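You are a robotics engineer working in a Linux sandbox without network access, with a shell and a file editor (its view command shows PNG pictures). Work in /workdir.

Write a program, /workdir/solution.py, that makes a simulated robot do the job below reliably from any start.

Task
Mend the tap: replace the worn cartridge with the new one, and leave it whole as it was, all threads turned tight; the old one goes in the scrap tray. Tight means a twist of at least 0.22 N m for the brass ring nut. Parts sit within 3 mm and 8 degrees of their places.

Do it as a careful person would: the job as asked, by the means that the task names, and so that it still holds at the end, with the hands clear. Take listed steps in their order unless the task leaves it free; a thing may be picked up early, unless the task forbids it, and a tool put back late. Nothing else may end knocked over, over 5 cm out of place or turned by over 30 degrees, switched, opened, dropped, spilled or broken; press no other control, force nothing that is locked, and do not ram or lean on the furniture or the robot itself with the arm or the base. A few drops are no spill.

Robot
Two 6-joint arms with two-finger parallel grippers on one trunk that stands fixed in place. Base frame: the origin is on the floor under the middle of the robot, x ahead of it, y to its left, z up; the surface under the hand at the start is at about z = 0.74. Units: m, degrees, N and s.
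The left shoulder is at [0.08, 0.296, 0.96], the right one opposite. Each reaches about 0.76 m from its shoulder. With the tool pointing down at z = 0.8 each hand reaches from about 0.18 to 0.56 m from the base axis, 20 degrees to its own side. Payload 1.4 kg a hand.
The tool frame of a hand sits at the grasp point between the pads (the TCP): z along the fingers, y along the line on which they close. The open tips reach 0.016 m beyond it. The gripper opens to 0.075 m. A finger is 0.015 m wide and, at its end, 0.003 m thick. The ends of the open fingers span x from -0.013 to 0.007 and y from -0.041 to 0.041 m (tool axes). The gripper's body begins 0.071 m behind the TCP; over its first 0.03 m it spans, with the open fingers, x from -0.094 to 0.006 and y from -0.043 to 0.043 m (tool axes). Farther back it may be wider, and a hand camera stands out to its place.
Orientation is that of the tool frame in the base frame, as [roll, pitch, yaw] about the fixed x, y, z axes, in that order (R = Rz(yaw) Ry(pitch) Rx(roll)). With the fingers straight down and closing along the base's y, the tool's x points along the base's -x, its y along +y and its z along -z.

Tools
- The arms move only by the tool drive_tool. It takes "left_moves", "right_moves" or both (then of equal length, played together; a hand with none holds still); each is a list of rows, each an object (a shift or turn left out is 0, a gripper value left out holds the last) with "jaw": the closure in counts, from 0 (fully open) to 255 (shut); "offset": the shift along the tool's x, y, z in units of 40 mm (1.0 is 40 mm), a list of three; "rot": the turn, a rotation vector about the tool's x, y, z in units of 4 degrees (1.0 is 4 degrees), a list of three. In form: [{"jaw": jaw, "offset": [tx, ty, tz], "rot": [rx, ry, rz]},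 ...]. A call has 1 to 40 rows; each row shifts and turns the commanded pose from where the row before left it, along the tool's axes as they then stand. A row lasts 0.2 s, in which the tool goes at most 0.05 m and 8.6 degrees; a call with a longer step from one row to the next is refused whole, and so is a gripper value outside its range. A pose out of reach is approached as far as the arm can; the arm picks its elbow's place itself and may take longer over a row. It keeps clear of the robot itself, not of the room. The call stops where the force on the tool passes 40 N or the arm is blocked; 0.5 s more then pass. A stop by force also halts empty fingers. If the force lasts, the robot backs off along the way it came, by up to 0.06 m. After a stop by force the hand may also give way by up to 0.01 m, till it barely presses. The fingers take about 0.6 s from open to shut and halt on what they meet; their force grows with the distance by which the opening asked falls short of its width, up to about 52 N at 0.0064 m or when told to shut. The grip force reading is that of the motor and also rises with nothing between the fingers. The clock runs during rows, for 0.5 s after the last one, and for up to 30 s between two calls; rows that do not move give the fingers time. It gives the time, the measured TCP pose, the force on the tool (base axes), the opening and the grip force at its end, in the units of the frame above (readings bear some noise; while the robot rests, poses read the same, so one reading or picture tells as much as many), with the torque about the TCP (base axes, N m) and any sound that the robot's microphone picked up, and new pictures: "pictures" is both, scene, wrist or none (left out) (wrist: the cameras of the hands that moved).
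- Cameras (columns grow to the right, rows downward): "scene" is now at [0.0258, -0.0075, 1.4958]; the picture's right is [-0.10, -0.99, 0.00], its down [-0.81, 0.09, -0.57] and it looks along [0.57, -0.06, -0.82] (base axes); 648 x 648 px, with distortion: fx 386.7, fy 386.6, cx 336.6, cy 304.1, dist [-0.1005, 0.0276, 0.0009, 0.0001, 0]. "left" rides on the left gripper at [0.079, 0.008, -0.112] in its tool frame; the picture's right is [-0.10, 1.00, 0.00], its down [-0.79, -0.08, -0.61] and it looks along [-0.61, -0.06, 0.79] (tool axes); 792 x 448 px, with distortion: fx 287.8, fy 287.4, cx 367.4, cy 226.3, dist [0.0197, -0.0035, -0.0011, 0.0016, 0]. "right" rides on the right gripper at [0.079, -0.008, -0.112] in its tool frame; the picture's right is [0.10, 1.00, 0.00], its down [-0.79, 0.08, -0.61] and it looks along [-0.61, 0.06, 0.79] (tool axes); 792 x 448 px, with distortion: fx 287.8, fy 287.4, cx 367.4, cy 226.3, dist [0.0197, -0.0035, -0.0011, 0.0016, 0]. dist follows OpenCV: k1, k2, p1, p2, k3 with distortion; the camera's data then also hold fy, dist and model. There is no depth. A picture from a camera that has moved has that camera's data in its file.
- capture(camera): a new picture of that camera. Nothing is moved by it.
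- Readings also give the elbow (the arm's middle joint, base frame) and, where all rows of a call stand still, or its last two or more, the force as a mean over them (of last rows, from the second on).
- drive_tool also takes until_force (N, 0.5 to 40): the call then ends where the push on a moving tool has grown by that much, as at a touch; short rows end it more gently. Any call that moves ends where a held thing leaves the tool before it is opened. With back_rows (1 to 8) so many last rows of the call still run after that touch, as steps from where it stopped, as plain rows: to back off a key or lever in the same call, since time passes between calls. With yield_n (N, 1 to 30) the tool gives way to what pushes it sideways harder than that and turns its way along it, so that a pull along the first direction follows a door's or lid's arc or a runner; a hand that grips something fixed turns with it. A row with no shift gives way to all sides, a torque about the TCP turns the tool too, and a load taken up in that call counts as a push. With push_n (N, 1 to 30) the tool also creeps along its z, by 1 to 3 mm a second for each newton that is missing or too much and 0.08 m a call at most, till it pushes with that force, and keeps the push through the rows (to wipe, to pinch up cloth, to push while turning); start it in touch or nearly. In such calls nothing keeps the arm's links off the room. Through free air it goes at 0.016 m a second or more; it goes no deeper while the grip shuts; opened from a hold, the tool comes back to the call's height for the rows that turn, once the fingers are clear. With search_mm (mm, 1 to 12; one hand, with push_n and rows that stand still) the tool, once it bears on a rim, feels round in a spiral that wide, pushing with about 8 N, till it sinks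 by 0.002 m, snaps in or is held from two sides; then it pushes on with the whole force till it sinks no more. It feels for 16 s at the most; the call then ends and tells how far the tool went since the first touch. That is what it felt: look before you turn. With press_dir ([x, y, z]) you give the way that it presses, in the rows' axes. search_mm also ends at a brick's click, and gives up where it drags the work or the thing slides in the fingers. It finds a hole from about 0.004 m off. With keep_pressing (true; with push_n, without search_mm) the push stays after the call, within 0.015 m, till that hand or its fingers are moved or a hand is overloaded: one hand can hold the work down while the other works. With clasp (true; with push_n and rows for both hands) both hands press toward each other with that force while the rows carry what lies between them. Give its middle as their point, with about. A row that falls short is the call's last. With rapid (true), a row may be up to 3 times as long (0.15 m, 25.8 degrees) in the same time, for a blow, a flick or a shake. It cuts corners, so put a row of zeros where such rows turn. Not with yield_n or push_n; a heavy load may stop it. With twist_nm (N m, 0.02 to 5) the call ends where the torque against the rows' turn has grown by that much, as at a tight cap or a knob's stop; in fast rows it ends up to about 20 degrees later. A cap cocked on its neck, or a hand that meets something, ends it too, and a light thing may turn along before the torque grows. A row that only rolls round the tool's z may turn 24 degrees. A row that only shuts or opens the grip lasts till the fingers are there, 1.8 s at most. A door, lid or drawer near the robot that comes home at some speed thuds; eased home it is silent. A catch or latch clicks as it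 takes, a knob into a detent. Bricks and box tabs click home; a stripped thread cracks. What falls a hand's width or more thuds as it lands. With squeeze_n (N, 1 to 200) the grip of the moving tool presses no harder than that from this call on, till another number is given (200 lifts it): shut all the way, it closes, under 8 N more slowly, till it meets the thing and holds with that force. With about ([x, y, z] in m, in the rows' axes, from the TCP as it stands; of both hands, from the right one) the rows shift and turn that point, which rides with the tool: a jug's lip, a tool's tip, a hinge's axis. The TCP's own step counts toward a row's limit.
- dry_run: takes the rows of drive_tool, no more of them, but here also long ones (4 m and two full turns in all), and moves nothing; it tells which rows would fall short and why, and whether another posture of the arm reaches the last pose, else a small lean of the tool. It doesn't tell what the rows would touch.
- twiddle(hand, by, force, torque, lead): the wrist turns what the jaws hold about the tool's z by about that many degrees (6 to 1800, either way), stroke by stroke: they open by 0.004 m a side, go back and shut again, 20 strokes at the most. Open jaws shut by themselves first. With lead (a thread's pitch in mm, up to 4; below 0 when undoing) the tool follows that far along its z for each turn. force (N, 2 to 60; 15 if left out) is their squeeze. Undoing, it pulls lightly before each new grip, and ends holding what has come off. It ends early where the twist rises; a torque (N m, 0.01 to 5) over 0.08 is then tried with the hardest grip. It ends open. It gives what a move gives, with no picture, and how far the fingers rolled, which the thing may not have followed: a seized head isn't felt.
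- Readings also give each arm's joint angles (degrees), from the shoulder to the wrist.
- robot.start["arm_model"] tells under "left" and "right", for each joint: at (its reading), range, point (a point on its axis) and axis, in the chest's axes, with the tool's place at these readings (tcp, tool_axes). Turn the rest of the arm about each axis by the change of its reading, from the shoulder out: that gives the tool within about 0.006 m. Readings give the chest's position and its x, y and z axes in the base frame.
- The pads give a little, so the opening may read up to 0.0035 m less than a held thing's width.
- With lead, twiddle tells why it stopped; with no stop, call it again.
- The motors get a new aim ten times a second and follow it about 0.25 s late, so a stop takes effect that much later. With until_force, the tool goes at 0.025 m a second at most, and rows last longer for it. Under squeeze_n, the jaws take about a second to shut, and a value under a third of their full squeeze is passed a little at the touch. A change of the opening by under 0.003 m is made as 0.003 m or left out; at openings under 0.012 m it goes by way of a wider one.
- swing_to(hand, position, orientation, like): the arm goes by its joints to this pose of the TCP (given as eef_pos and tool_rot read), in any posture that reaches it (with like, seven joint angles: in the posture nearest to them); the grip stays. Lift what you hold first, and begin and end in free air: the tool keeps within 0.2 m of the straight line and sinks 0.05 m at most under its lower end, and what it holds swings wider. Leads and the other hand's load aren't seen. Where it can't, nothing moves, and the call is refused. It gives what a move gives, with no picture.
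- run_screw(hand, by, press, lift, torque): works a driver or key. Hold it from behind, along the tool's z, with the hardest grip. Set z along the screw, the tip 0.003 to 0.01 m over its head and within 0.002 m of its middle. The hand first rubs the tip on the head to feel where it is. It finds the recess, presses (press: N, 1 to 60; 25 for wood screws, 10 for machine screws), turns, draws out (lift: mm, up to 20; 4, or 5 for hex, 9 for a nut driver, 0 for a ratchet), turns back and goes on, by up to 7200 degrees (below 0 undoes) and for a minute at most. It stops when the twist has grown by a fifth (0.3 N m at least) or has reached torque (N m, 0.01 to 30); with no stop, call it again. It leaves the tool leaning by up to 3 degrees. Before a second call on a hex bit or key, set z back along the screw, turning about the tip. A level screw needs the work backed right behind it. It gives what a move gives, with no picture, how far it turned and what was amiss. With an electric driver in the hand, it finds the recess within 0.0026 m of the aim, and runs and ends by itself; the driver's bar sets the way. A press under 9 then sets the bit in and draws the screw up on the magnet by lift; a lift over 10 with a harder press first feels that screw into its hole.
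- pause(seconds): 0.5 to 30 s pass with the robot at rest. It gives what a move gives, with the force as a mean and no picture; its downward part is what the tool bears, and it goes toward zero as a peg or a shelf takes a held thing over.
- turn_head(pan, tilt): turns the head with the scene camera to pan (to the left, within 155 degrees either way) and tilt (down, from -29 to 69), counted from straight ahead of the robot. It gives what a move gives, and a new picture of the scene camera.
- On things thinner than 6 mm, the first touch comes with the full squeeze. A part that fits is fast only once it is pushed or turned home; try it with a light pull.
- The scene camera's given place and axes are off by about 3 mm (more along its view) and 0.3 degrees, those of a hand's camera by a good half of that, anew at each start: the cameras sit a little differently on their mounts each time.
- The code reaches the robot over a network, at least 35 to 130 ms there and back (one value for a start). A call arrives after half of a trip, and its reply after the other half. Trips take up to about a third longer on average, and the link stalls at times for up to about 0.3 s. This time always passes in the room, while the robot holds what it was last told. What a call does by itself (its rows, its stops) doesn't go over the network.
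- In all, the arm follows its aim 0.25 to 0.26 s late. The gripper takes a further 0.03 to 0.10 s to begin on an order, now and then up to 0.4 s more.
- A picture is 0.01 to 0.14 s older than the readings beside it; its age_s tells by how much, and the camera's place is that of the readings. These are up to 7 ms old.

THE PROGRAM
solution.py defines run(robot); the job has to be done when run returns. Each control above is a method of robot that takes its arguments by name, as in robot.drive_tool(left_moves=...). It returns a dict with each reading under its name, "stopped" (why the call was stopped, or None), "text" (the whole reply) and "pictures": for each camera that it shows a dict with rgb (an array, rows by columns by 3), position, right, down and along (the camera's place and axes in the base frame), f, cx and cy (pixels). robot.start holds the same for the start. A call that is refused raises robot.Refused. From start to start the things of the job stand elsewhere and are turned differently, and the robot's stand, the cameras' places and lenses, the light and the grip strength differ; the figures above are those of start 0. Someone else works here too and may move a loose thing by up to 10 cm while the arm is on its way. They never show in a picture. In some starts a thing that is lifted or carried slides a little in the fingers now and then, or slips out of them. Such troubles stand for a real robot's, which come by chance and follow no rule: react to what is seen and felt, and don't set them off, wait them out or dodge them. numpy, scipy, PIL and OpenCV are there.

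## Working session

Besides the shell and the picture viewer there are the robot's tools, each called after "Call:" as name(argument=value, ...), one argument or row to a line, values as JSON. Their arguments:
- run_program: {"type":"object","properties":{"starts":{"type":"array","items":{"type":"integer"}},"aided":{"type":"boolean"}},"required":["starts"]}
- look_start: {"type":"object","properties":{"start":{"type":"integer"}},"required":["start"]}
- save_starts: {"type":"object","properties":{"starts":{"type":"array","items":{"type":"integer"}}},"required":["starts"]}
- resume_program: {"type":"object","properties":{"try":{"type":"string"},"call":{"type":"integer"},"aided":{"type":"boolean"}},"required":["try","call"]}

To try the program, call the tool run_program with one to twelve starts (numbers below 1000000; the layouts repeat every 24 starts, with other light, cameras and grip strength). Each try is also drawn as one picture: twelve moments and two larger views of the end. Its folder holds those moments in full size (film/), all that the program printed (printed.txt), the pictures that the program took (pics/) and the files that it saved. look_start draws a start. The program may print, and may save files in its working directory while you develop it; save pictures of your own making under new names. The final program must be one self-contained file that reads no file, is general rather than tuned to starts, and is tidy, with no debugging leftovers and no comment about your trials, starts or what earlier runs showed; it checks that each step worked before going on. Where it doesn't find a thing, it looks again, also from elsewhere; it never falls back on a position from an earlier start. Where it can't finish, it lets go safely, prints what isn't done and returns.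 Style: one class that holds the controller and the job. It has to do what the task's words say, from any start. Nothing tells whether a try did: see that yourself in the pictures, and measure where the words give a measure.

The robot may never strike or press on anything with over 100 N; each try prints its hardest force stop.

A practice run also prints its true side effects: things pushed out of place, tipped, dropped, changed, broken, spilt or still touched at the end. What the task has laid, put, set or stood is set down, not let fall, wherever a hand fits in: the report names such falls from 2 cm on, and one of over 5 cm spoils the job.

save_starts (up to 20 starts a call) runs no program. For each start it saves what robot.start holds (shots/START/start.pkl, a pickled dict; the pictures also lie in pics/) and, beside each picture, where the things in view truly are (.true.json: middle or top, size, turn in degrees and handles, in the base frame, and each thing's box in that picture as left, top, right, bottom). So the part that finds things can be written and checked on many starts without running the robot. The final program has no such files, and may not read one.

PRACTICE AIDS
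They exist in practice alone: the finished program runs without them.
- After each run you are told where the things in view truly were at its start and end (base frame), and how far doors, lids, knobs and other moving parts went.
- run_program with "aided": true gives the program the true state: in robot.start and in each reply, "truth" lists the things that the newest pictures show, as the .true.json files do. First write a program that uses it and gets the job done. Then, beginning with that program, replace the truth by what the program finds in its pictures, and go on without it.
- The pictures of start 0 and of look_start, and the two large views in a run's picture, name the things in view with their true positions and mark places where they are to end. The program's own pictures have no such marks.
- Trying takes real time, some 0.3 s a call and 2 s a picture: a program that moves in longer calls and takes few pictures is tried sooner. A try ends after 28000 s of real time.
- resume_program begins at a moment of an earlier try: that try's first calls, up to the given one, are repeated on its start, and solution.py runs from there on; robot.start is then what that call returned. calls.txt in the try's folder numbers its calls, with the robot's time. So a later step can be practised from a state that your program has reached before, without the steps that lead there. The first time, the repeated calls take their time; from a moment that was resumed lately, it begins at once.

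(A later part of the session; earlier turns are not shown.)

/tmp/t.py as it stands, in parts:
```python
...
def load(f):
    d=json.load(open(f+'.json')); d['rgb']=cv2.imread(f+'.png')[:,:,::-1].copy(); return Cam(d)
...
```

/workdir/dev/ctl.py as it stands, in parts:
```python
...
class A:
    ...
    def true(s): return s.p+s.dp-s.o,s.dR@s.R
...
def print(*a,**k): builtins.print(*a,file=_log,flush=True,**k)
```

```bash
cd /workdir; cat dev/ctl.py dev/trk.py; cat dev/mont.py
```

```text
PLAY=np.array([0.3,0.85,0.3,0.38,0.45,0.4])
KQ=np.array([75,80,80,10,10,10.])
def ori(psi,th=0): return rz(psi)@Rot.from_euler('y',-th,degrees=True).as_matrix()@down(0)
def rv(R): return np.degrees(Rot.from_matrix(R).as_rotvec())
class A:
    def __init__(s,robot,h,o,yaw):
        s.r=robot; s.h=h; s.last=robot.start; s.o=np.array(o,float); s.yaw=yaw; s.dp=np.zeros(3); s.dR=np.eye(3)
        st=robot.start if 'arm_model' in robot.start else pickle.load(open('/workdir/shots/4/start.pkl','rb'))
        s.k=Kin(st['arm_model'][h],np.array(st['chest position'])); s.read(s.last); s.cmd=s.q.copy(); s.obs=[]
    def read(s,o):
        s.last=o; h=s.h; s.p=np.array(o[h+'_eef_pos']); s.R=rpy(o[h+'_tool_rot'])
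        s.q,_=s.k.ik(s.p,s.R,np.array(o[h+'_joint angles'])[Kin.IDX]); s.w=o[h+'_width']; s.F=np.array(o[h+'_ft_force']); s.T=np.array(o[h+'_wrist_torque'])
    def true(s): return s.p+s.dp-s.o,s.dR@s.R
    def send(s,Q,jaw=None,rest=0,**k):
        p0,R0,_=s.k.fk(s.cmd); rows=[]
        for q in Q:
            p,R,_=s.k.fk(q); rows.append({'offset':(R0.T@(p-p0)/0.04).tolist(),'rot':(rv(R0.T@R)/4).tolist()}); p0,R0=p,R
        rows+=[{}]*rest
        if jaw is not None: rows[0]=dict(rows[0],jaw=jaw)
        for i in range(0,len(rows),40): s.read(s.r.drive_tool(**{s.h+'_moves':rows[i:i+40]},**k))
        if len(Q): s.cmd=np.array(Q[-1])
        if s.last['stopped']: s.cmd=s.q.copy(); s.show('STOP')
    def follow(s,poses,rest=0,gain=3,free=True,**k):
        q=s.q; ff=s.cmd-s.q; Q=[]
        for p,R in poses:
            n,e=s.k.ik(p+s.o-s.dp,s.dR.T@R,q)
            if e>1e-4 or (n<s.k.rng[:,0]).any() or (n>s.k.rng[:,1]).any(): raise ValueError(('UNREACHABLE',p,n))
            d=n-q; sg=np.sign(d); ff=np.where(sg*ff<PLAY,sg*np.minimum(sg*(ff+gain*d),PLAY),ff); q=n; Q.append(q+ff)
        q0=s.q.copy(); s.send(Q,rest=rest,**k)
        if free and not s.last['stopped']:
            tail=Q[-1]-(Q[max(0,len(Q)-1-max(2,len(Q)//2))] if len(Q)>2 else q0); mv=s.q-q0
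            ok=(np.abs(mv)>0.35)&(np.sign(tail)==np.sign(mv))&(np.abs(ff)>0.99*PLAY)&(np.sign(ff)==np.sign(mv))
            s.cmd=s.cmd-0.6*ok*(s.cmd-s.q-np.sign(mv)*PLAY)
            s.cmd=s.q+np.clip(s.cmd-s.q,-1.15*PLAY,1.15*PLAY)
            s.fixk()
    def fixk(s): pass
    def to(s,p,R,v=0.02,w=6,rest=1,**k):
        p0,R0=s.true(); p=np.array(p,float); r=Rot.from_matrix(R@R0.T).as_rotvec()
        n=int(np.ceil(max(np.linalg.norm(p-p0)/v,np.degrees(np.linalg.norm(r))/w)*1.25+1e-9))
        u=np.arange(1,n+1)/n; u=u-0.25*np.sin(2*np.pi*u)/(2*np.pi)
        q0=s.q.copy()
        e0,e1=[Rot.from_matrix(M@down(0).T).as_euler('xyz',degrees=True) for M in (R0,R)]
        s.follow([(p0+(p-p0)*t,rpy(e0+(e1-e0)*t)@down(0)) for t in u],rest=rest,**k)
    def err(s,p,R):
        p1,R1=s.true(); return (p1-p)*1e3,rv(R1@R.T)
    def settle(s,p,R,tol=0.7,n=8,verbose=False):
        for i in range(n):
            e,r=s.err(p,R)
            if verbose: print('   settle',i,e.round(1),r.round(1),(s.cmd-s.q).round(2))
            if np.linalg.norm(e)<tol and np.linalg.norm(r)<0.7: break
            s.to(p,R,rest=0)
        return i
    def relax(s):
        e=s.q+np.clip(s.cmd-s.q,-PLAY/2,PLAY/2); n=int(np.abs(e-s.cmd).max()/3)+1
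        s.send([s.cmd+(e-s.cmd)*(i+1)/n for i in range(n)])
    def push(s,F,n=3,rest=1,**k):
        J=s.k.fk(s.q)[2]; e=s.q+np.degrees(J[:3].T@np.array(F,float)/KQ)
        s.send([s.cmd+(e-s.cmd)*(i+1)/n for i in range(n)],rest=rest,**k)
    def put(s,x,y,z,psi,th=0):
        s.to([x,y,z+0.012],ori(psi,th)); s.settle([x,y,z+0.012],ori(psi,th),1.5); s.to([x,y,z-0.012],ori(psi,th),v=0.004,free=False); s.show('put'); s.relax(); s.grip(0)
        s.to([x,y,0.13],ori(psi,th))
    def sink(s,p,R,z,step=0.002,F=5.5,verbose=False):
        p=np.array(p,float); slow=0
        for i in range(60):
            z0=s.true()[0][2]
            if z0<z+0.0005: return False
            p[2]=max(z0-step,z-0.0005); s.follow([(p,R)],free=False,gain=6)
            if verbose: s.show('  sink')
            if s.F[2]>F and z0-s.true()[0][2]<0.4*step: return True
    def grip(s,j,**k): s.send([],jaw=j,rest=3,**k)
    def show(s,tag=''):
        o=s.last;h=s.h
        extra=[l for l in o['text'].split('\n') if not l.startswith(('time_s','left_','right_','chest','head')) and 'joints allow' not in l and 'stops so far' not in l]
        p,R=s.true()
        print(tag,'t',o['time_s'],'p',(p*1e3).round(1),'r',(Rot.from_matrix(R@down(0).T).as_euler('xyz',degrees=True)).round(1),'off',(s.cmd-s.q).round(1),'F',s.F,'T',s.T,'w',s.w,o['stopped'] or '',extra or '')
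    def look(s,tag='',quiet=False):
        o=s.r.capture(camera=s.h); d=o['pictures'][s.h]; s.cap=o
        C=Cam(d); p,R=s.p,s.R; pc,Rc=R.T@(C.p-p),R.T@C.R
        pt,Rt=s.true(); M=rz(s.yaw); C.p=M.T@(pt+Rt@pc); C.R=M.T@Rt@Rc
        track(C,M.T@pt)
        Rt=M@C.R@Rc.T; pt=M@C.p-Rt@pc; n=(C.obs['w']>0).sum()
        if n>68 and C.obs["rms"]<0.2 and np.linalg.norm(pt[:2])<0.06: s.dp=pt+s.o-p; s.dR=Rt@R.T
        s.obs.append(dict(q=s.q,p=p,R=R,pt=pt+s.o,Rt=Rt,obs=C.obs,cam=(C.p,C.R,C.K,C.dist),mount=(pc,Rc),off=s.cmd-s.q))
        if not quiet: print('  look',tag,'true',(pt*1e3).round(1),Rot.from_matrix(Rt@down(0).T).as_euler('xyz',degrees=True).round(1),'corr',(s.dp*1e3).round(1),rv(s.dR).round(1),'n',n,len(C.obs['BX']),'rms',round(C.obs['rms'],2))
        return C
    def servo(s,p,R,n=2):
        s.to(p,R)
        for i in range(n): s.look(quiet=i<n-1); s.settle(p,R)
    def tr(s,*names):
        for t in s.cap.get('truth',[]):
            if any(n in t['name'] for n in names): print('   TRUTH',t['name'],t.get('centre'),t['size'],t['yaw'],t.get('tilt'),t.get('foot_top_z'))
def truth(robot,name):
    return [t for t in robot.start['truth'] if t['name']==name and 'centre' in t][0]
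import builtins
_log=open('log.txt','w')
def print(*a,**k): builtins.print(*a,file=_log,flush=True,**k)
def rz(a): return Rot.from_euler('z',a,degrees=True).as_matrix()
def unit(v): return v/np.linalg.norm(v,axis=-1,keepdims=True)
def samp(img,uv):
    uv=np.asarray(uv,np.float32); sh=uv.shape[:-1]; f=uv.reshape(-1,2)
    from scipy.ndimage import map_coordinates
    return map_coordinates(img,[f[:,1],f[:,0]],order=1,cval=np.nan).reshape(sh)
def feats(C):
    x=C.rgb.astype(np.float32); C.Y=x@np.float32([0.299,0.587,0.114])
    b=cv2.GaussianBlur(x,(0,0),0.8)+4
    rg=np.log(b[...,0]/b[...,1]); bg=np.log(b[...,2]/b[...,1])
    m=(rg<-0.12)&(bg<-0.05)&(bg-rg<0.35)&(bg-rg>-0.25)&(C.Y>35)
    C.rg=rg-np.median(rg[m]); C.bg=bg-np.median(bg[m]); C.Yt=np.median(C.Y[m])
    C.plate=((C.rg>0.13)&(C.rg<0.5)&(C.bg<0.06)&(C.bg>-0.45)&(C.Y>0.6*C.Yt)).astype(np.float32)
    C.table=((abs(C.rg)<0.13)&(abs(C.bg)<0.15)).astype(np.float32)
PL=dict(a=0.0747,b=0.0647,h=0.018,bx=0.060,by=0.050,br=0.008)
def plate_pts(P=PL):
    X=[];T=[];O=[]
    for o,half,other in (((1,0,0),P['a'],P['b']),((-1,0,0),P['a'],P['b']),((0,1,0),P['b'],P['a']),((0,-1,0),P['b'],P['a'])):
        o=np.array(o,float); t=np.cross([0,0,1],o)
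        for u in np.linspace(-0.94,0.94,32): X.append(o*half+t*u*other+[0,0,P['h']]);T.append(t);O.append(o)
    return np.array(X),np.array(T),np.array(O)
def bolts(P=PL): return np.array([[sx*P['bx'],sy*P['by'],P["h"]+0.0013] for sx in(1,-1) for sy in (1,-1)])
def moved(C,p0,R0,x,piv):
    dR=Rot.from_rotvec(x[3:6]).as_matrix(); C.p=piv+dR@(p0-piv)+x[:3]; C.R=dR@R0
def normals(C,X,T,O):
    u=C.proj(X); t=unit(C.proj(X+1e-4*T)-u); n=np.c_[t[:,1],-t[:,0]]
    n*=np.sign(((C.proj(X+1e-4*O)-u)*n).sum(1))[:,None]; return u,t,n
def edges(img,u,t,n,L,sig=None):
    s=np.arange(-L-1,L+1.01,0.5)
    pr=samp(img,u[:,None,None]+n[:,None,None]*s[None,:,None,None]+t[:,None,None]*np.array([-1,0,1.])[None,None,:,None]).mean(2)
    d=pr[:,:-2]-pr[:,2:]; d=np.nan_to_num(d); d=(d[:,:-2]+2*d[:,1:-1]+d[:,2:])/4; s=s[2:-2]
    k=np.argmax(d[:,1:-1]*np.exp(-0.5*(s[1:-1]/(sig or L))**2),1)+1; i=np.arange(len(u))
    a,b,c=d[i,k-1],d[i,k],d[i,k+1]
    off=s[k]+0.25*np.clip((a-c)/np.minimum(a-2*b+c,-1e-6),-1,1)
    return off,b
def coarse(C,L=56):
    X,T,O=plate_pts(); X,T,O=X[::2],T[::2],O[::2]
    u,t,n=normals(C,X,T,O); c=C.proj(np.array([0,0,PL['h']]))
    pad=400; A=np.pad(cv2.GaussianBlur(C.plate,(0,0),1.5),pad); G=np.pad(cv2.GaussianBlur(C.table,(0,0),1.5),pad)
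    below=np.maximum(0,((C.proj(X-[0,0,PL['h']])-u)*n).sum(1))
    g=np.arange(-L,L+1,2); best=(-1,)
    for a in (-5,-2.5,0,2.5,5):
      for sc in (0.95,1,1.05):
        M=sc*rz(a)[:2,:2]; S=np.zeros((len(g),len(g)),np.float32)
        pi=np.rint((u-4*n-c)@M.T+c).astype(int)+pad; po=np.rint((u+(4+below[:,None])*n-c)@M.T+c).astype(int)+pad
        for (x,y),(x2,y2) in zip(pi,po):
            if min(x,y,x2,y2)<L or max(x,x2)+L>=A.shape[1] or max(y,y2)+L>=A.shape[0]: continue
            S+=A[y-L:y+L+1:2,x-L:x+L+1:2]*G[y2-L:y2+L+1:2,x2-L:x2+L+1:2]
        k=np.unravel_index(S.argmax(),S.shape)
        if S[k]>best[0]: best=(S[k],(u-c)@M.T+c+[g[k[1]],g[k[0]]])
    return X,best[1],best[0]
def solve(res,x,its=4):
    for _ in range(its):
        r=res(x); J=np.stack([(res(x+1e-5*e)-r)/1e-5 for e in np.eye(len(x))],1)
        x=x-np.linalg.solve(J.T@J,J.T@r)
    return x,np.linalg.inv(J.T@J)
def blob(C,X,r):
    u=C.proj(X); rp=r*C.K[0,0]/np.linalg.norm(X-C.p)*1.15; k=int(rp*1.5)+3
    x0,y0=np.rint(u).astype(int)
    if x0-k<0 or y0-k<0 or x0+k>=C.Y.shape[1] or y0+k>=C.Y.shape[0]: return None
    g=np.linspace(-1.55*r,1.55*r,31); W=X+np.stack(np.broadcast_arrays(g[:,None],g[None,:],0),-1)
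    v=samp(C.bg,C.proj(W)); rr=np.hypot(g[:,None],g[None,:])/r
    ring=(rr>1.3)&(rr<1.55); lo=np.nanmedian(v[ring]); hi=np.nanmedian(v[rr<0.6])
    if hi-lo<0.15 or np.mean(v[ring]>lo+0.5*(hi-lo))>0.03 or np.isnan(v[rr<1.55]).any(): return None
    w=np.clip((v-lo)/(hi-lo)*2.5-0.75,0,1)*(rr<1.45); w=np.nan_to_num(w)
    return C.proj((W*w[...,None]).sum((0,1))/w.sum())
def track(C,piv,sp=0.008,sr=0.07,L=56):
    feats(C); p0,R0=C.p.copy(),C.R.copy(); pw=np.r_[[1/sp]*3,[1/sr]*3]
    X,U,sc=coarse(C,L)
    def res(x): moved(C,p0,R0,x,piv); return np.r_[(C.proj(X)-U).ravel()/8,x*pw]
    x,_=solve(res,np.zeros(6)); X,T,O=plate_pts(); Bo=bolts()
    for L in (8,5,3,2,2):
        moved(C,p0,R0,x,piv); u,t,n=normals(C,X,T,O)
        below=((C.proj(X-[0,0,PL['h']])-u)*n).sum(1)
        off,st=edges(C.Y,u,t,n,L); e=u+n*off[:,None]
        ok=(samp(C.plate,e-3*n)>0.5)&(samp(C.table,e+n*(3.5+np.maximum(below,0))[:,None])>0.5)&(st>3)
        w=ok*np.where((below>0.3)&(below<3.5),0.25,1)/(1+(off/(0.4*L))**2)
        bs=[(b,blob(C,b,PL['br'])) for b in Bo]; bs=[b for b in bs if b[1] is not None]
        BX=np.array([b[0] for b in bs]).reshape(-1,3); BU=np.array([b[1] for b in bs]).reshape(-1,2)
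        def res(x):
            moved(C,p0,R0,x,piv)
            return np.r_[((C.proj(X)-e)*n).sum(1)*w/0.5,(C.proj(BX)-BU).ravel()/0.4,x*pw]
        x,cov=solve(res,x,2)
    moved(C,p0,R0,x,piv)
    r=((C.proj(X)-e)*n).sum(1)
    C.obs=dict(e=e,n=n,w=w,BX=BX,BU=BU,x=x,cov=cov,rms=np.sqrt(np.sum((r*w)**2)/np.sum(w**2)),sc=sc,r=r,br=(C.proj(BX)-BU))
    return x
def to_tap(C,o,yaw):
    M=rz(yaw); C.p=M.T@(C.p-o); C.R=M.T@C.R
import sys
from PIL import Image
# usage: mont.py out cols scale [crop l,t,r,b|-] rot files...
out=sys.argv[1]; cols=int(sys.argv[2]); sc=float(sys.argv[3]); crop=sys.argv[4]; rot=int(sys.argv[5])
ims=[]
from PIL import ImageDraw
for f in sys.argv[6:]:
    im=Image.open(f).convert('RGB')
    if crop!='-': im=im.crop(tuple(map(int,crop.split(','))))
    im=im.resize((int(im.width*sc),int(im.height*sc)),Image.BICUBIC)
    if rot: im=im.rotate(rot)
    ImageDraw.Draw(im).text((2,2),f.split('/')[-1][:-4],fill=(255,255,0))
    ims.append(im)
w=max(i.width for i in ims);h=max(i.height for i in ims)
W=Image.new('RGB',(w*cols,h*((len(ims)+cols-1)//cols)))
for i,im in enumerate(ims): W.paste(im,((i%cols)*w,(i//cols)*h))
W.save(out)
```

View /workdir/start0/pics/000_scene.png

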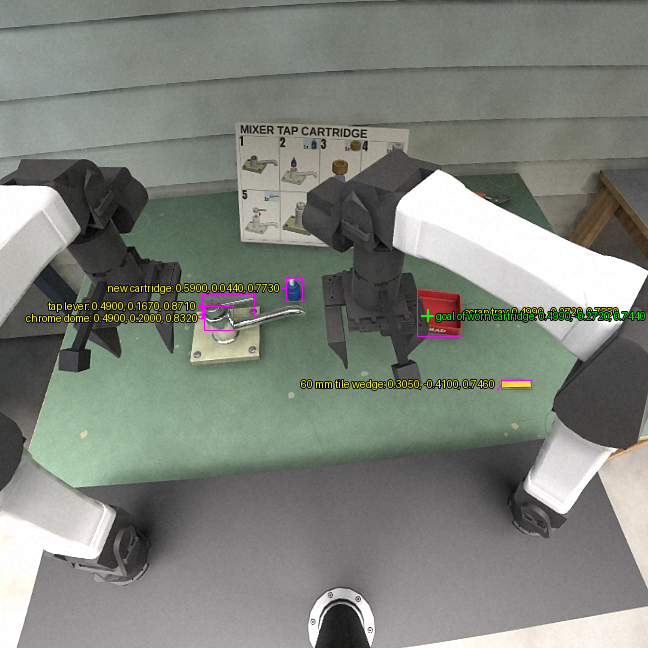

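```bash
cd /workdir; cat dev/base.py; cat dev/e12.py; cat shots/4/pics/000_scene.true.json | python3 -c "
import json,sys
for t in json.load(sys.stdin): print(t)
" | cut -c1-420; python3 -c "
import pickle
s=pickle.load(open('shots/4/start.pkl','rb'))
print(s.keys()); print(s['arm_model']); print(s['pictures']['scene'].keys()); print(s['text'])"
```

```text
import numpy as np, cv2, pickle, time
from scipy.spatial.transform import Rotation as Rot
np.set_printoptions(precision=4, suppress=True, linewidth=160)
def rpy(a): return Rot.from_euler('xyz', a, degrees=True).as_matrix()
def down(yaw): return rpy([180,0,180+yaw])
class B:
    def __init__(s, robot):
        s.r=robot; s.last=robot.start; s.jaw={'left':0,'right':0}
    def pose(s,h): return np.array(s.last[h+'_eef_pos']), rpy(s.last[h+'_tool_rot'])
    def rows(s,p0,R0,p,R,v=0.03,w=7,jaw=None):
        rv=Rot.from_matrix(R0.T@R).as_rotvec()
        n=int(max(1,np.ceil(np.linalg.norm(p-p0)/v),np.ceil(np.degrees(np.linalg.norm(rv))/w)))
        out=[]
        for i in range(n):
            Ri=R0@Rot.from_rotvec(rv*i/n).as_matrix()
            row={'offset':list(map(float,Ri.T@(p-p0)/n/0.04)),'rot':list(map(float,np.degrees(rv)/n/4))}
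            if jaw is not None: row['jaw']=jaw
            out.append(row)
        return out
    def drive(s,h,rows,**k):
        s.last=s.r.drive_tool(**{h+'_moves':rows},**k); return s.last
    def go(s,h,p,R,v=0.03,w=7,jaw=None,**k):
        p0,R0=s.pose(h); p=np.array(p,float)
        rows=s.rows(p0,R0,p,R,v,w,jaw)
        while len(rows)>40:
            s.drive(h,rows[:40]); rows=rows[40:]
        o=s.drive(h,rows,**k)
        p1,R1=s.pose(h)
        print('go',h,p,'err mm',(p1-p)*1e3,'deg',np.degrees(Rot.from_matrix(R1@R.T).as_rotvec()),'F',o[h+'_ft_force'],o['stopped'],'t',o['time_s'])
        return o
def pos(b,name):
    t=[t for t in b.cap['truth'] if name in t['name'] and 'centre' in t][0]; return np.array(t['centre'])-b.o,t['yaw'],t['foot_top_z'][0]-0.74
def run(robot):
    b=A(robot,'left',[0.49,0.3,0.74],-90); b.look(); b.to([-0.03,0.02,0.17],ori(20)); b.to([0,0,0.15],ori(90))
    z=0.097; done=False
    for i in range(3):
        b.servo([0,0,z],ori(90),1); b.grip(255); a=90
        while a>-85:
            a-=4 if b.T[2]>0.16 else 8
            b.send([b.k.ik(np.array([0,0,z])+b.o-b.dp,b.dR.T@ori(a),b.q)[0]+[0,0,0,0,0,-0.4]])
            if b.T[2]>0.12 or a%5==0: b.show('turn %d'%a)
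            if b.T[2]>0.5: done=True; break
        b.look(); b.tr('nut'); b.relax(); b.grip(0)
        if done: break
    b.to([0,0,0.16],ori(a)); b.to([-0.02,0,0.17],ori(0)); b.look(); b.tr('nut','worn')
    for name,psi,seat in (('dome',0,0.075),('lever',-39,0.114)):
        n,yaw,_=pos(b,name)
        if name=='lever': n=n-rz(yaw)@[0.033,0,0]
        b.to([n[0]-0.02,n[1],0.17],ori(psi)); b.to([n[0],n[1],0.06],ori(psi)); b.look(quiet=True); b.settle([n[0],n[1],0.06],ori(psi),1.5)
        b.sink([n[0],n[1],0],ori(psi),0.021,step=0.01); b.settle([n[0],n[1],0.021],ori(psi),1); b.look(quiet=True); b.grip(255); b.show(name); b.look(quiet=True)
        b.to([n[0],n[1],0.08],ori(psi)); b.look(quiet=True); b.to([n[0],n[1],0.175],ori(psi))
        if name=='lever': psi=-90
        b.servo([0,0,0.17],ori(psi),1); b.look(); b.tr(name); n,yaw,foot=pos(b,name)
        if name=='lever': n=n-rz(yaw)@[0.033,0,0]; psi+=-90-yaw
        d=b.true()[0]-[n[0],n[1],foot]; print('in hand',d*1e3)
        for dx,dy,da in ((0,0,0),(0.002,0,0),(0,0.002,0),(-0.0035,0,0))+(((0,0,6),(0,0,12)) if name=='lever' else ()):
            print('---',dx,dy,da); p=d+[dx,dy,seat]; R=ori(psi+da); top=0.04 if name=='dome' else 0.024
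            b.servo(p+[0,0,top],R,1); b.sink(p,R,p[2]-0.005,step=0.003); b.show('sunk %.1f'%((b.true()[0][2]-p[2])*1e3))
            for f in (8,14,20,28):
                b.push([0,0,-f]); b.show('push %.1f'%((b.true()[0][2]-p[2])*1e3))
                if f>10 and b.true()[0][2]-p[2]>0.011: break
            b.look(); b.tr(name)
            for f in (0,5,10,15,20,25,30):
                b.push([0,0,f]); 
                if 'heard' in b.last['text']: b.show()
                if b.true()[0][2]>p[2]+0.012: break
            print('pulled at',f); b.relax(); b.to(p+[0,0,top+0.006],R,v=0.005)
        p=d+[0,0,seat]; R=ori(psi)
        b.servo(p+[0,0,top],R,1); b.sink(p,R,p[2]-0.005,step=0.003)
        for f in (8,14,20,28): b.push([0,0,-f])
        b.show('final'); b.relax(); b.grip(0); b.to([0,0,0.175],R); b.to([-0.02,0,0.175],ori(0)); b.look(); b.tr(name)
time_s
things
dict_keys(['stopped', 'text', 'time_s', 'left_eef_pos', 'left_tool_rot', 'left_ft_force', 'left_wrist_torque', 'left_width', 'left_finger_force', 'left_joint angles', 'left_elbow', 'right_eef_pos', 'right_tool_rot', 'right_ft_force', 'right_wrist_torque', 'right_width', 'right_finger_force', 'right_joint angles', 'right_elbow', 'chest position', 'chest axes', 'head pan, tilt', 'pictures', 'arm_model'])
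{'left': {'at': [-0.71, 4.0, 0.01, 90.1, 85.98, 90.49, -1.48], 'range': [[-148.0, 173.0], [-88.0, 118.0], [0.0, 0.0], [2.0, 175.0], [-88.0, 88.0], [2.0, 178.0], [-118.0, 118.0]], 'point': [[0.06, 0.3, -0.0409], [0.08, 0.3002, 0.0], [0.08, 0.3002, 0.0], [0.0984, 0.3005, 0.2634], [0.3471, 0.3035, 0.3057], [0.3865, 0.3041, 0.2317], [0.3469, 0.3039, 0.1964]], 'axis': [[0.0, 0.0, -1.0], [-0.0124, 0.9999, 0.0], [0.0, 0.0, 0.0], [-0.0124, 0.9999, 0.0], [-0.0124, 0.9999, 0.0], [0.9999, 0.0124, -0.0013], [0.0014, -0.0086, 1.0]], 'slides': [False, False, False, False, False, False, False], 'tcp': [0.3027, 0.3056, 0.0655], 'tool_axes': [[-0.9999, 0.0133, 0.0015], [0.0133, 0.9999, 0.0086], [-0.0014, 0.0086, -1.0]]}, 'right': {'at': [-0.35, 26.5, 0.0, 93.54, 59.56, 90.36, -0.34], 'range': [[-148.0, 173.0], [-88.0, 118.0], [0.0, 0.0], [2.0, 175.0], [-88.0, 88.0], [2.0, 178.0], [-118.0, 118.0]], 'point': [[0.06, -0.3, -0.0409], [0.08, -0.3001, 0.0], [0.08, -0.3001, 0.0], [0.1978, -0.3008, 0.2363], [0.4399, -0.3023, 0.1656], [0.4799, -0.3026, 0.0919], [0.4407, -0.3026, 0.0563]], 'axis': [[0.0, 0.0, 1.0], [0.0061, 1.0, 0.0], [0.0, 0.0, 0.0], [0.0061, 1.0, 0.0], [0.0061, 1.0, 0.0], [-1.0, 0.0061, -0.0072], [0.0071, -0.0063, -1.0]], 'slides': [False, False, False, False, False, False, False], 'tcp': [0.3976, -0.3034, -0.075], 'tool_axes': [[-1.0, 0.0002, -0.0071], [0.0003, 1.0, -0.0063], [0.0071, -0.0063, -1.0]]}}
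dict_keys(['position', 'right', 'down', 'along', 'f', 'cx', 'cy', 'fy', 'dist', 'model', 'age_s', 'rgb'])
time_s: 0.0
left_eef_pos: [0.3028, 0.3056, 1.0256]
left_tool_rot: [179.5, -0.1, 179.2]
left_ft_force: [0.2, -1.3, -0.5]
left_wrist_torque: [0.0, 0.0, 0.02]
left_width: 0.075
left_finger_force: 0.0
left_joint angles: [-0.7, 4.0, 0.0, 90.1, 86.0, 90.5, -1.5]
left_elbow: [0.098, 0.3, 1.2231]
right_eef_pos: [0.3974, -0.3034, 0.8849]
right_tool_rot: [-179.6, 0.4, -180.0]
right_ft_force: [0.6, -0.2, 0.3]
right_wrist_torque: [0.01, 0.0, 0.0]
right_width: 0.075
right_finger_force: 0.1
right_joint angles: [-0.4, 26.5, 0.0, 93.5, 59.6, 90.4, -0.3]
right_elbow: [0.1981, -0.301, 1.196]
chest position: [0.0001, 0.0, 0.96]
chest axes: [[1.0, 0.0, 0.0], [0.0, 1.0, 0.0], [0.0, 0.0, 1.0]]
head pan, tilt: [4.5, 56.0]
```

```bash
cd /workdir; ls runs/004_start4/pics | head -20 | tr '\n' ' '; echo; for r in 004_start4 005_start4 006_start4 011_start4 013_start4 014_start6 016_start4 017_start4; do echo $r; ls runs/$r/pics | grep png | tr '\n' ' ' | sed 's/_left.png//g; s/_right.png/r/g; s/_scene.png/s/g'; echo; done; python3 -c "
import json
for t in json.load(open('shots/4/pics/000_scene.true.json'))['things']: print(t)
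" | cut -c1-400
```

```text
000_left.json 000_left.png 000_right.json 000_right.png 000_scene.json 000_scene.png 002_left.json 002_left.png 005_left.json 005_left.png 007_left.json 007_left.png 009_left.json 009_left.png 011_left.json 011_left.png 026_left.json 026_left.png 041_left.json 041_left.png 
004_start4
000 000r 000s 002 005 007 009 011 026 041 055 058 060 062 064 066 069 082 084 086 
005_start4
087 088 091 093 104 107 109 112 114 116 118 120 123 133 
006_start4
134 135 137 140 142 144 155 157 160 162 164 166 168 170 173 175 178 181 
011_start4
317 318 321 323 325 327 336 340 344 349 353 356 367 376 386 391 394 396 398 411 416 420 424 428 
013_start4
360 366 373 384 389 391 393 407 409 411 414 428 433 441 445 460 464 475 479 490 495 507 512 522 526 538 542 556 560 573 
014_start6
000 000r 000s 002 004 007 009 013 015 019 021 025 027 031 033 037 039 043 070 072 074 077 089 092 094 097 099 102s 104s 106s 108s 
016_start4
576 580 612 616 627 632 635 644 646 648 651 660 662 689 698 712 717 734 739 754 759 
017_start4
576 580 608 613 622 627 630 637 639 642 645 654 656 673 678 693 698 714 719 738 747 750 759 761 763 767 776 778 796 806 829 840 858 865 890 902 924 932 951 960 
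{'name': 'new cartridge', 'centre': [0.472, -0.116, 0.773], 'size': [0.035, 0.037, 0.066], 'yaw': 128.0, 'tilt': 0, 'foot_top_z': [0.74, 0.806], 'box': [395, 314, 413, 338]}
{'name': 'chrome dome', 'centre': [0.49, 0.3, 0.832], 'size': [0.054, 0.054, 0.034], 'yaw': -90.0, 'tilt': 0, 'foot_top_z': [0.815, 0.849], 'box': [203, 282, 230, 304]}
{'name': 'tap lever', 'centre': [0.49, 0.268, 0.871], 'size': [0.107, 0.042, 0.033], 'yaw': -90.0, 'tilt': 0, 'foot_top_z': [0.854, 0.888], 'box': [201, 269, 250, 291]}
{'name': 'scrap tray', 'top': [0.455, 0.033, 0.744], 'size': [0.116, 0.086], 'yaw': -86.0}
{'name': '60 mm tile wedge', 'centre': [0.305, -0.31, 0.746], 'size': [0.06, 0.014, 0.011], 'yaw': -99.0, 'tilt': 0, 'foot_top_z': [0.74, 0.751], 'box': [481, 400, 513, 414]}
{'name': 'scrap tray', 'centre': [0.455, 0.033, 0.755], 'size': [0.13, 0.1, 0.03], 'yaw': -86.0, 'tilt': 0, 'foot_top_z': [0.74, 0.77], 'box': [306, 308, 368, 352]}
```

```bash
cd /workdir; R=runs; python3 dev/mont.py /tmp/m.png 3 0.62 - 180 $R/004_start4/pics/{009,062,069}_left.png $R/005_start4/pics/{091,104,123}_left.png $R/006_start4/pics/{140,155,168}_left.png $R/011_start4/pics/{321,353,420}_left.png $R/014_start6/pics/{013,039,074}_left.png
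```

```text
(no output)
```

View /tmp/m.png

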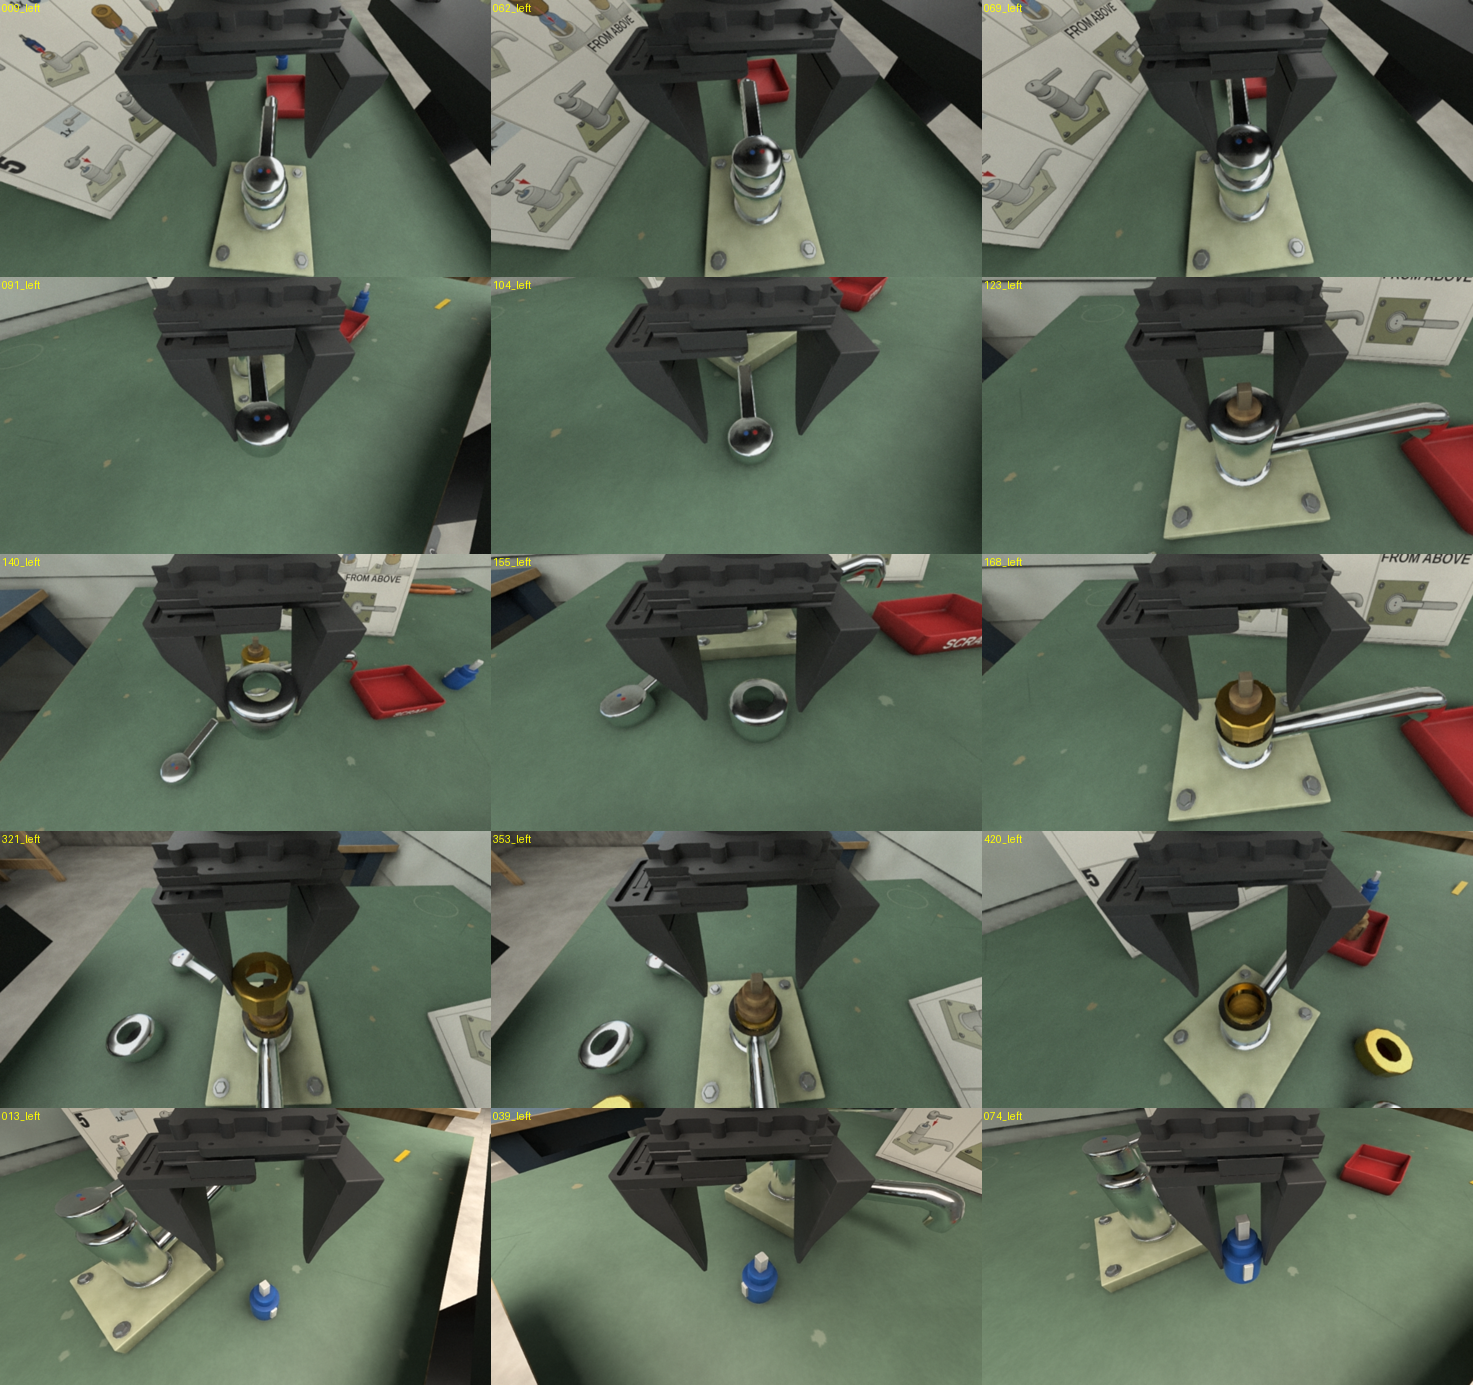

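```bash
cd /workdir; cat dev/e8.py; echo ------; cat dev/e9.py; echo -----; cat dev/e11.py; python3 - <<'E'
from PIL import Image
import glob
im=Image.open('runs/014_start6/pics/104_scene.png'); print(im.size)
ims=[Image.open(f'runs/014_start6/pics/{k}_scene.png') for k in (102,104,106,108)]
W=Image.new('RGB',(1296,1296))
for i,m in enumerate(ims): W.paste(m,((i%2)*648,(i//2)*648))
W.save('/tmp/m.png')
E
```

```text
def run(robot):
    b=A(robot,'left',[0.49,0.3,0.74],-90); b.look()
    b.to([0,0,0.125],ori(95),v=0.003); b.show('pull'); b.look(); b.tr('nut')
    b.to([0,0,0.165],ori(95),v=0.005); b.show('pull'); b.look(); b.tr('nut')
    b.to([-0.04,0,0.175],ori(0)); b.look(); b.tr('nut','worn')
    b.to([-0.13,-0.08,0.16],ori(30)); b.look(); b.tr('nut','worn')
    b.put(-0.13,-0.08,0.019,30); b.look(); b.tr('nut')
    b.to([-0.1,-0.05,0.16],ori(30))
    for psi in (0,-45,45,90):
        b.to([0,0,0.15],ori(psi)); b.to([0,0,0.115],ori(psi)); b.look(); b.to([0,0,0.15],ori(psi))
    b.servo([0,0,0.15],ori(0),1); b.servo([0,0,0.104],ori(0),2); b.grip(255); b.show('grip'); b.look(); b.tr('worn')
    for f in (5,10,15,20,25,30):
        b.push([0,0,f]); b.show('pull')
        if b.true()[0][2]>0.11: break
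    b.relax(); b.to([0,0,0.15],ori(0),v=0.005); b.look(); b.tr('worn')
    b.to([-0.04,0,0.17],ori(0)); b.look()
    b.to([-0.02,0.0,0.18],ori(0)); b.look()
    b.to([-0.035,-0.267,0.17],ori(-30,10)); b.look(); b.tr('worn')
    b.put(-0.035,-0.267,0.043,-30,10); b.look(); b.tr('worn')
    b.to([-0.03,-0.1,0.17],ori(0))
    for psi in (0,-45,45,90):
        b.to([0,0,0.15],ori(psi)); b.to([0,0,0.115],ori(psi)); b.look(); b.to([0,0,0.15],ori(psi))
------
def run(robot):
    b=A(robot,'left',[0.49,0.3,0.74],-90); b.look(); b.tr('')
    b.to([-0.03,0,0.17],ori(0)); b.show(); b.to([0,0.02,0.15],ori(-30)); b.show(); b.to([-0.02,0.13,0.10],ori(-75)); b.show()
    b.servo([0,0.11,0.05],ori(-80),2); b.show(); b.servo([0,0.11,0.025],ori(-80),1); b.show()
    for z in (0.02,0.017,0.014,0.011,0.008,0.004):
        b.to([0,0.11,z],ori(-80),free=False); b.show('touch')
    b.look(); b.relax(); b.to([0,0.11,0.15],ori(-80)); b.to([0,0,0.15],ori(0))
    b.servo([0,0,0.15],ori(0),1); b.servo([0,0,0.100],ori(0),2); b.show('pre'); b.grip(255); b.show('grip'); b.look(); b.tr('worn')
    p0,R0=b.true()
    for f in (5,10,15,20,25,30):
        b.push([0,0,f]); b.show('pull')
        if b.true()[0][2]>0.108: break
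    b.relax(); b.to(p0+[0,0,0.04],R0,v=0.005); b.look(); b.tr('worn')
    for dx,dy,a in ((0,0,0),(1,0,0),(0,1,0),(-2,0,0),(0,-2,0),(3,0,0),(0,3,0),(0,0,6),(0,0,12),(0,0,30)):
        p=p0+[dx*1e-3,dy*1e-3,0]; R=rz(a)@R0
        print('---',dx,dy,a)
        b.servo(p+[0,0,0.026],R,1); b.show('hover'); b.tr('worn')
        b.to(p+[0,0,0.005],R,v=0.003,free=False); b.show('down')
        for f in (5,10,18):
            b.push([0,0,-f]); b.show('push')
        b.look(); b.tr('worn')
        for f in (0,5,10,15,20,25,30):
            b.push([0,0,f])
            if b.true()[0][2]>p0[2]+0.008: break
        print('pulled at',f)
        b.relax(); b.to(p0+[0,0,0.04],R0,v=0.005)
-----
def run(robot):
    t=truth(robot,'chrome dome'); o=t['centre'][:2]+[0.74]
    b=A(robot,'left',o,t['yaw']); c=A(robot,'right',o,t['yaw']); o=np.array(o)
    n=np.array(truth(robot,'new cartridge')['centre'])-o; x,y=n[:2]
    b.to([-0.15,0,0.24],ori(0)); b.look(); b.to([-0.1,0,0.2],ori(0)); b.look()
    for psi in (0,-45,-90,-45,0,45,90):
        b.to([x,y,0.12],ori(psi)); b.look(); b.tr('new')
        if abs(psi)<50 or psi<0: b.to([x,y,0.075],ori(psi)); b.look(); b.to([x,y,0.12],ori(psi))
    b.to([x,y,0.12],ori(-25)); b.settle([x,y,0.09],ori(-25)); b.sink([x,y,0],ori(-25),0.037,step=0.01); b.settle([x,y,0.037],ori(-25)); b.look(); b.grip(255); b.show('grip'); b.look(); b.tr('new')
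    b.to([x,y,0.1],ori(-25)); b.look(); b.tr('new'); b.to([x-0.02,y,0.2],ori(0)); b.look(); b.tr('new')
    b.to([x,y,0.1],ori(70)); b.put(x,y,0.037,70); b.tr('new')
    for psi in (90,45,0,-45,-90):
        b.to([x,y,0.12],ori(psi)); b.look(); b.tr('new')
    b.to([-0.25,0.2,0.25],ori(40))
    robot.turn_head(pan=-10,tilt=55)
    for p,R in (([0.3,-0.1,1.0],ori(90,0)),([0.3,-0.05,1.0],ori(90,0)@Rot.from_euler('x',-35,degrees=True).as_matrix()),([0.3,-0.05,1.0],ori(90,0)@Rot.from_euler('x',35,degrees=True).as_matrix()),([0.36,-0.02,1.05],ori(45,60))):
        try:
            c.to(np.array(p)-o,R); r=robot.capture(camera='scene'); print(c.p,c.R.tolist())
        except ValueError as e: print(e)
    pickle.dump((b.obs,o),open('obs.pkl','wb'))
(648, 648)
```

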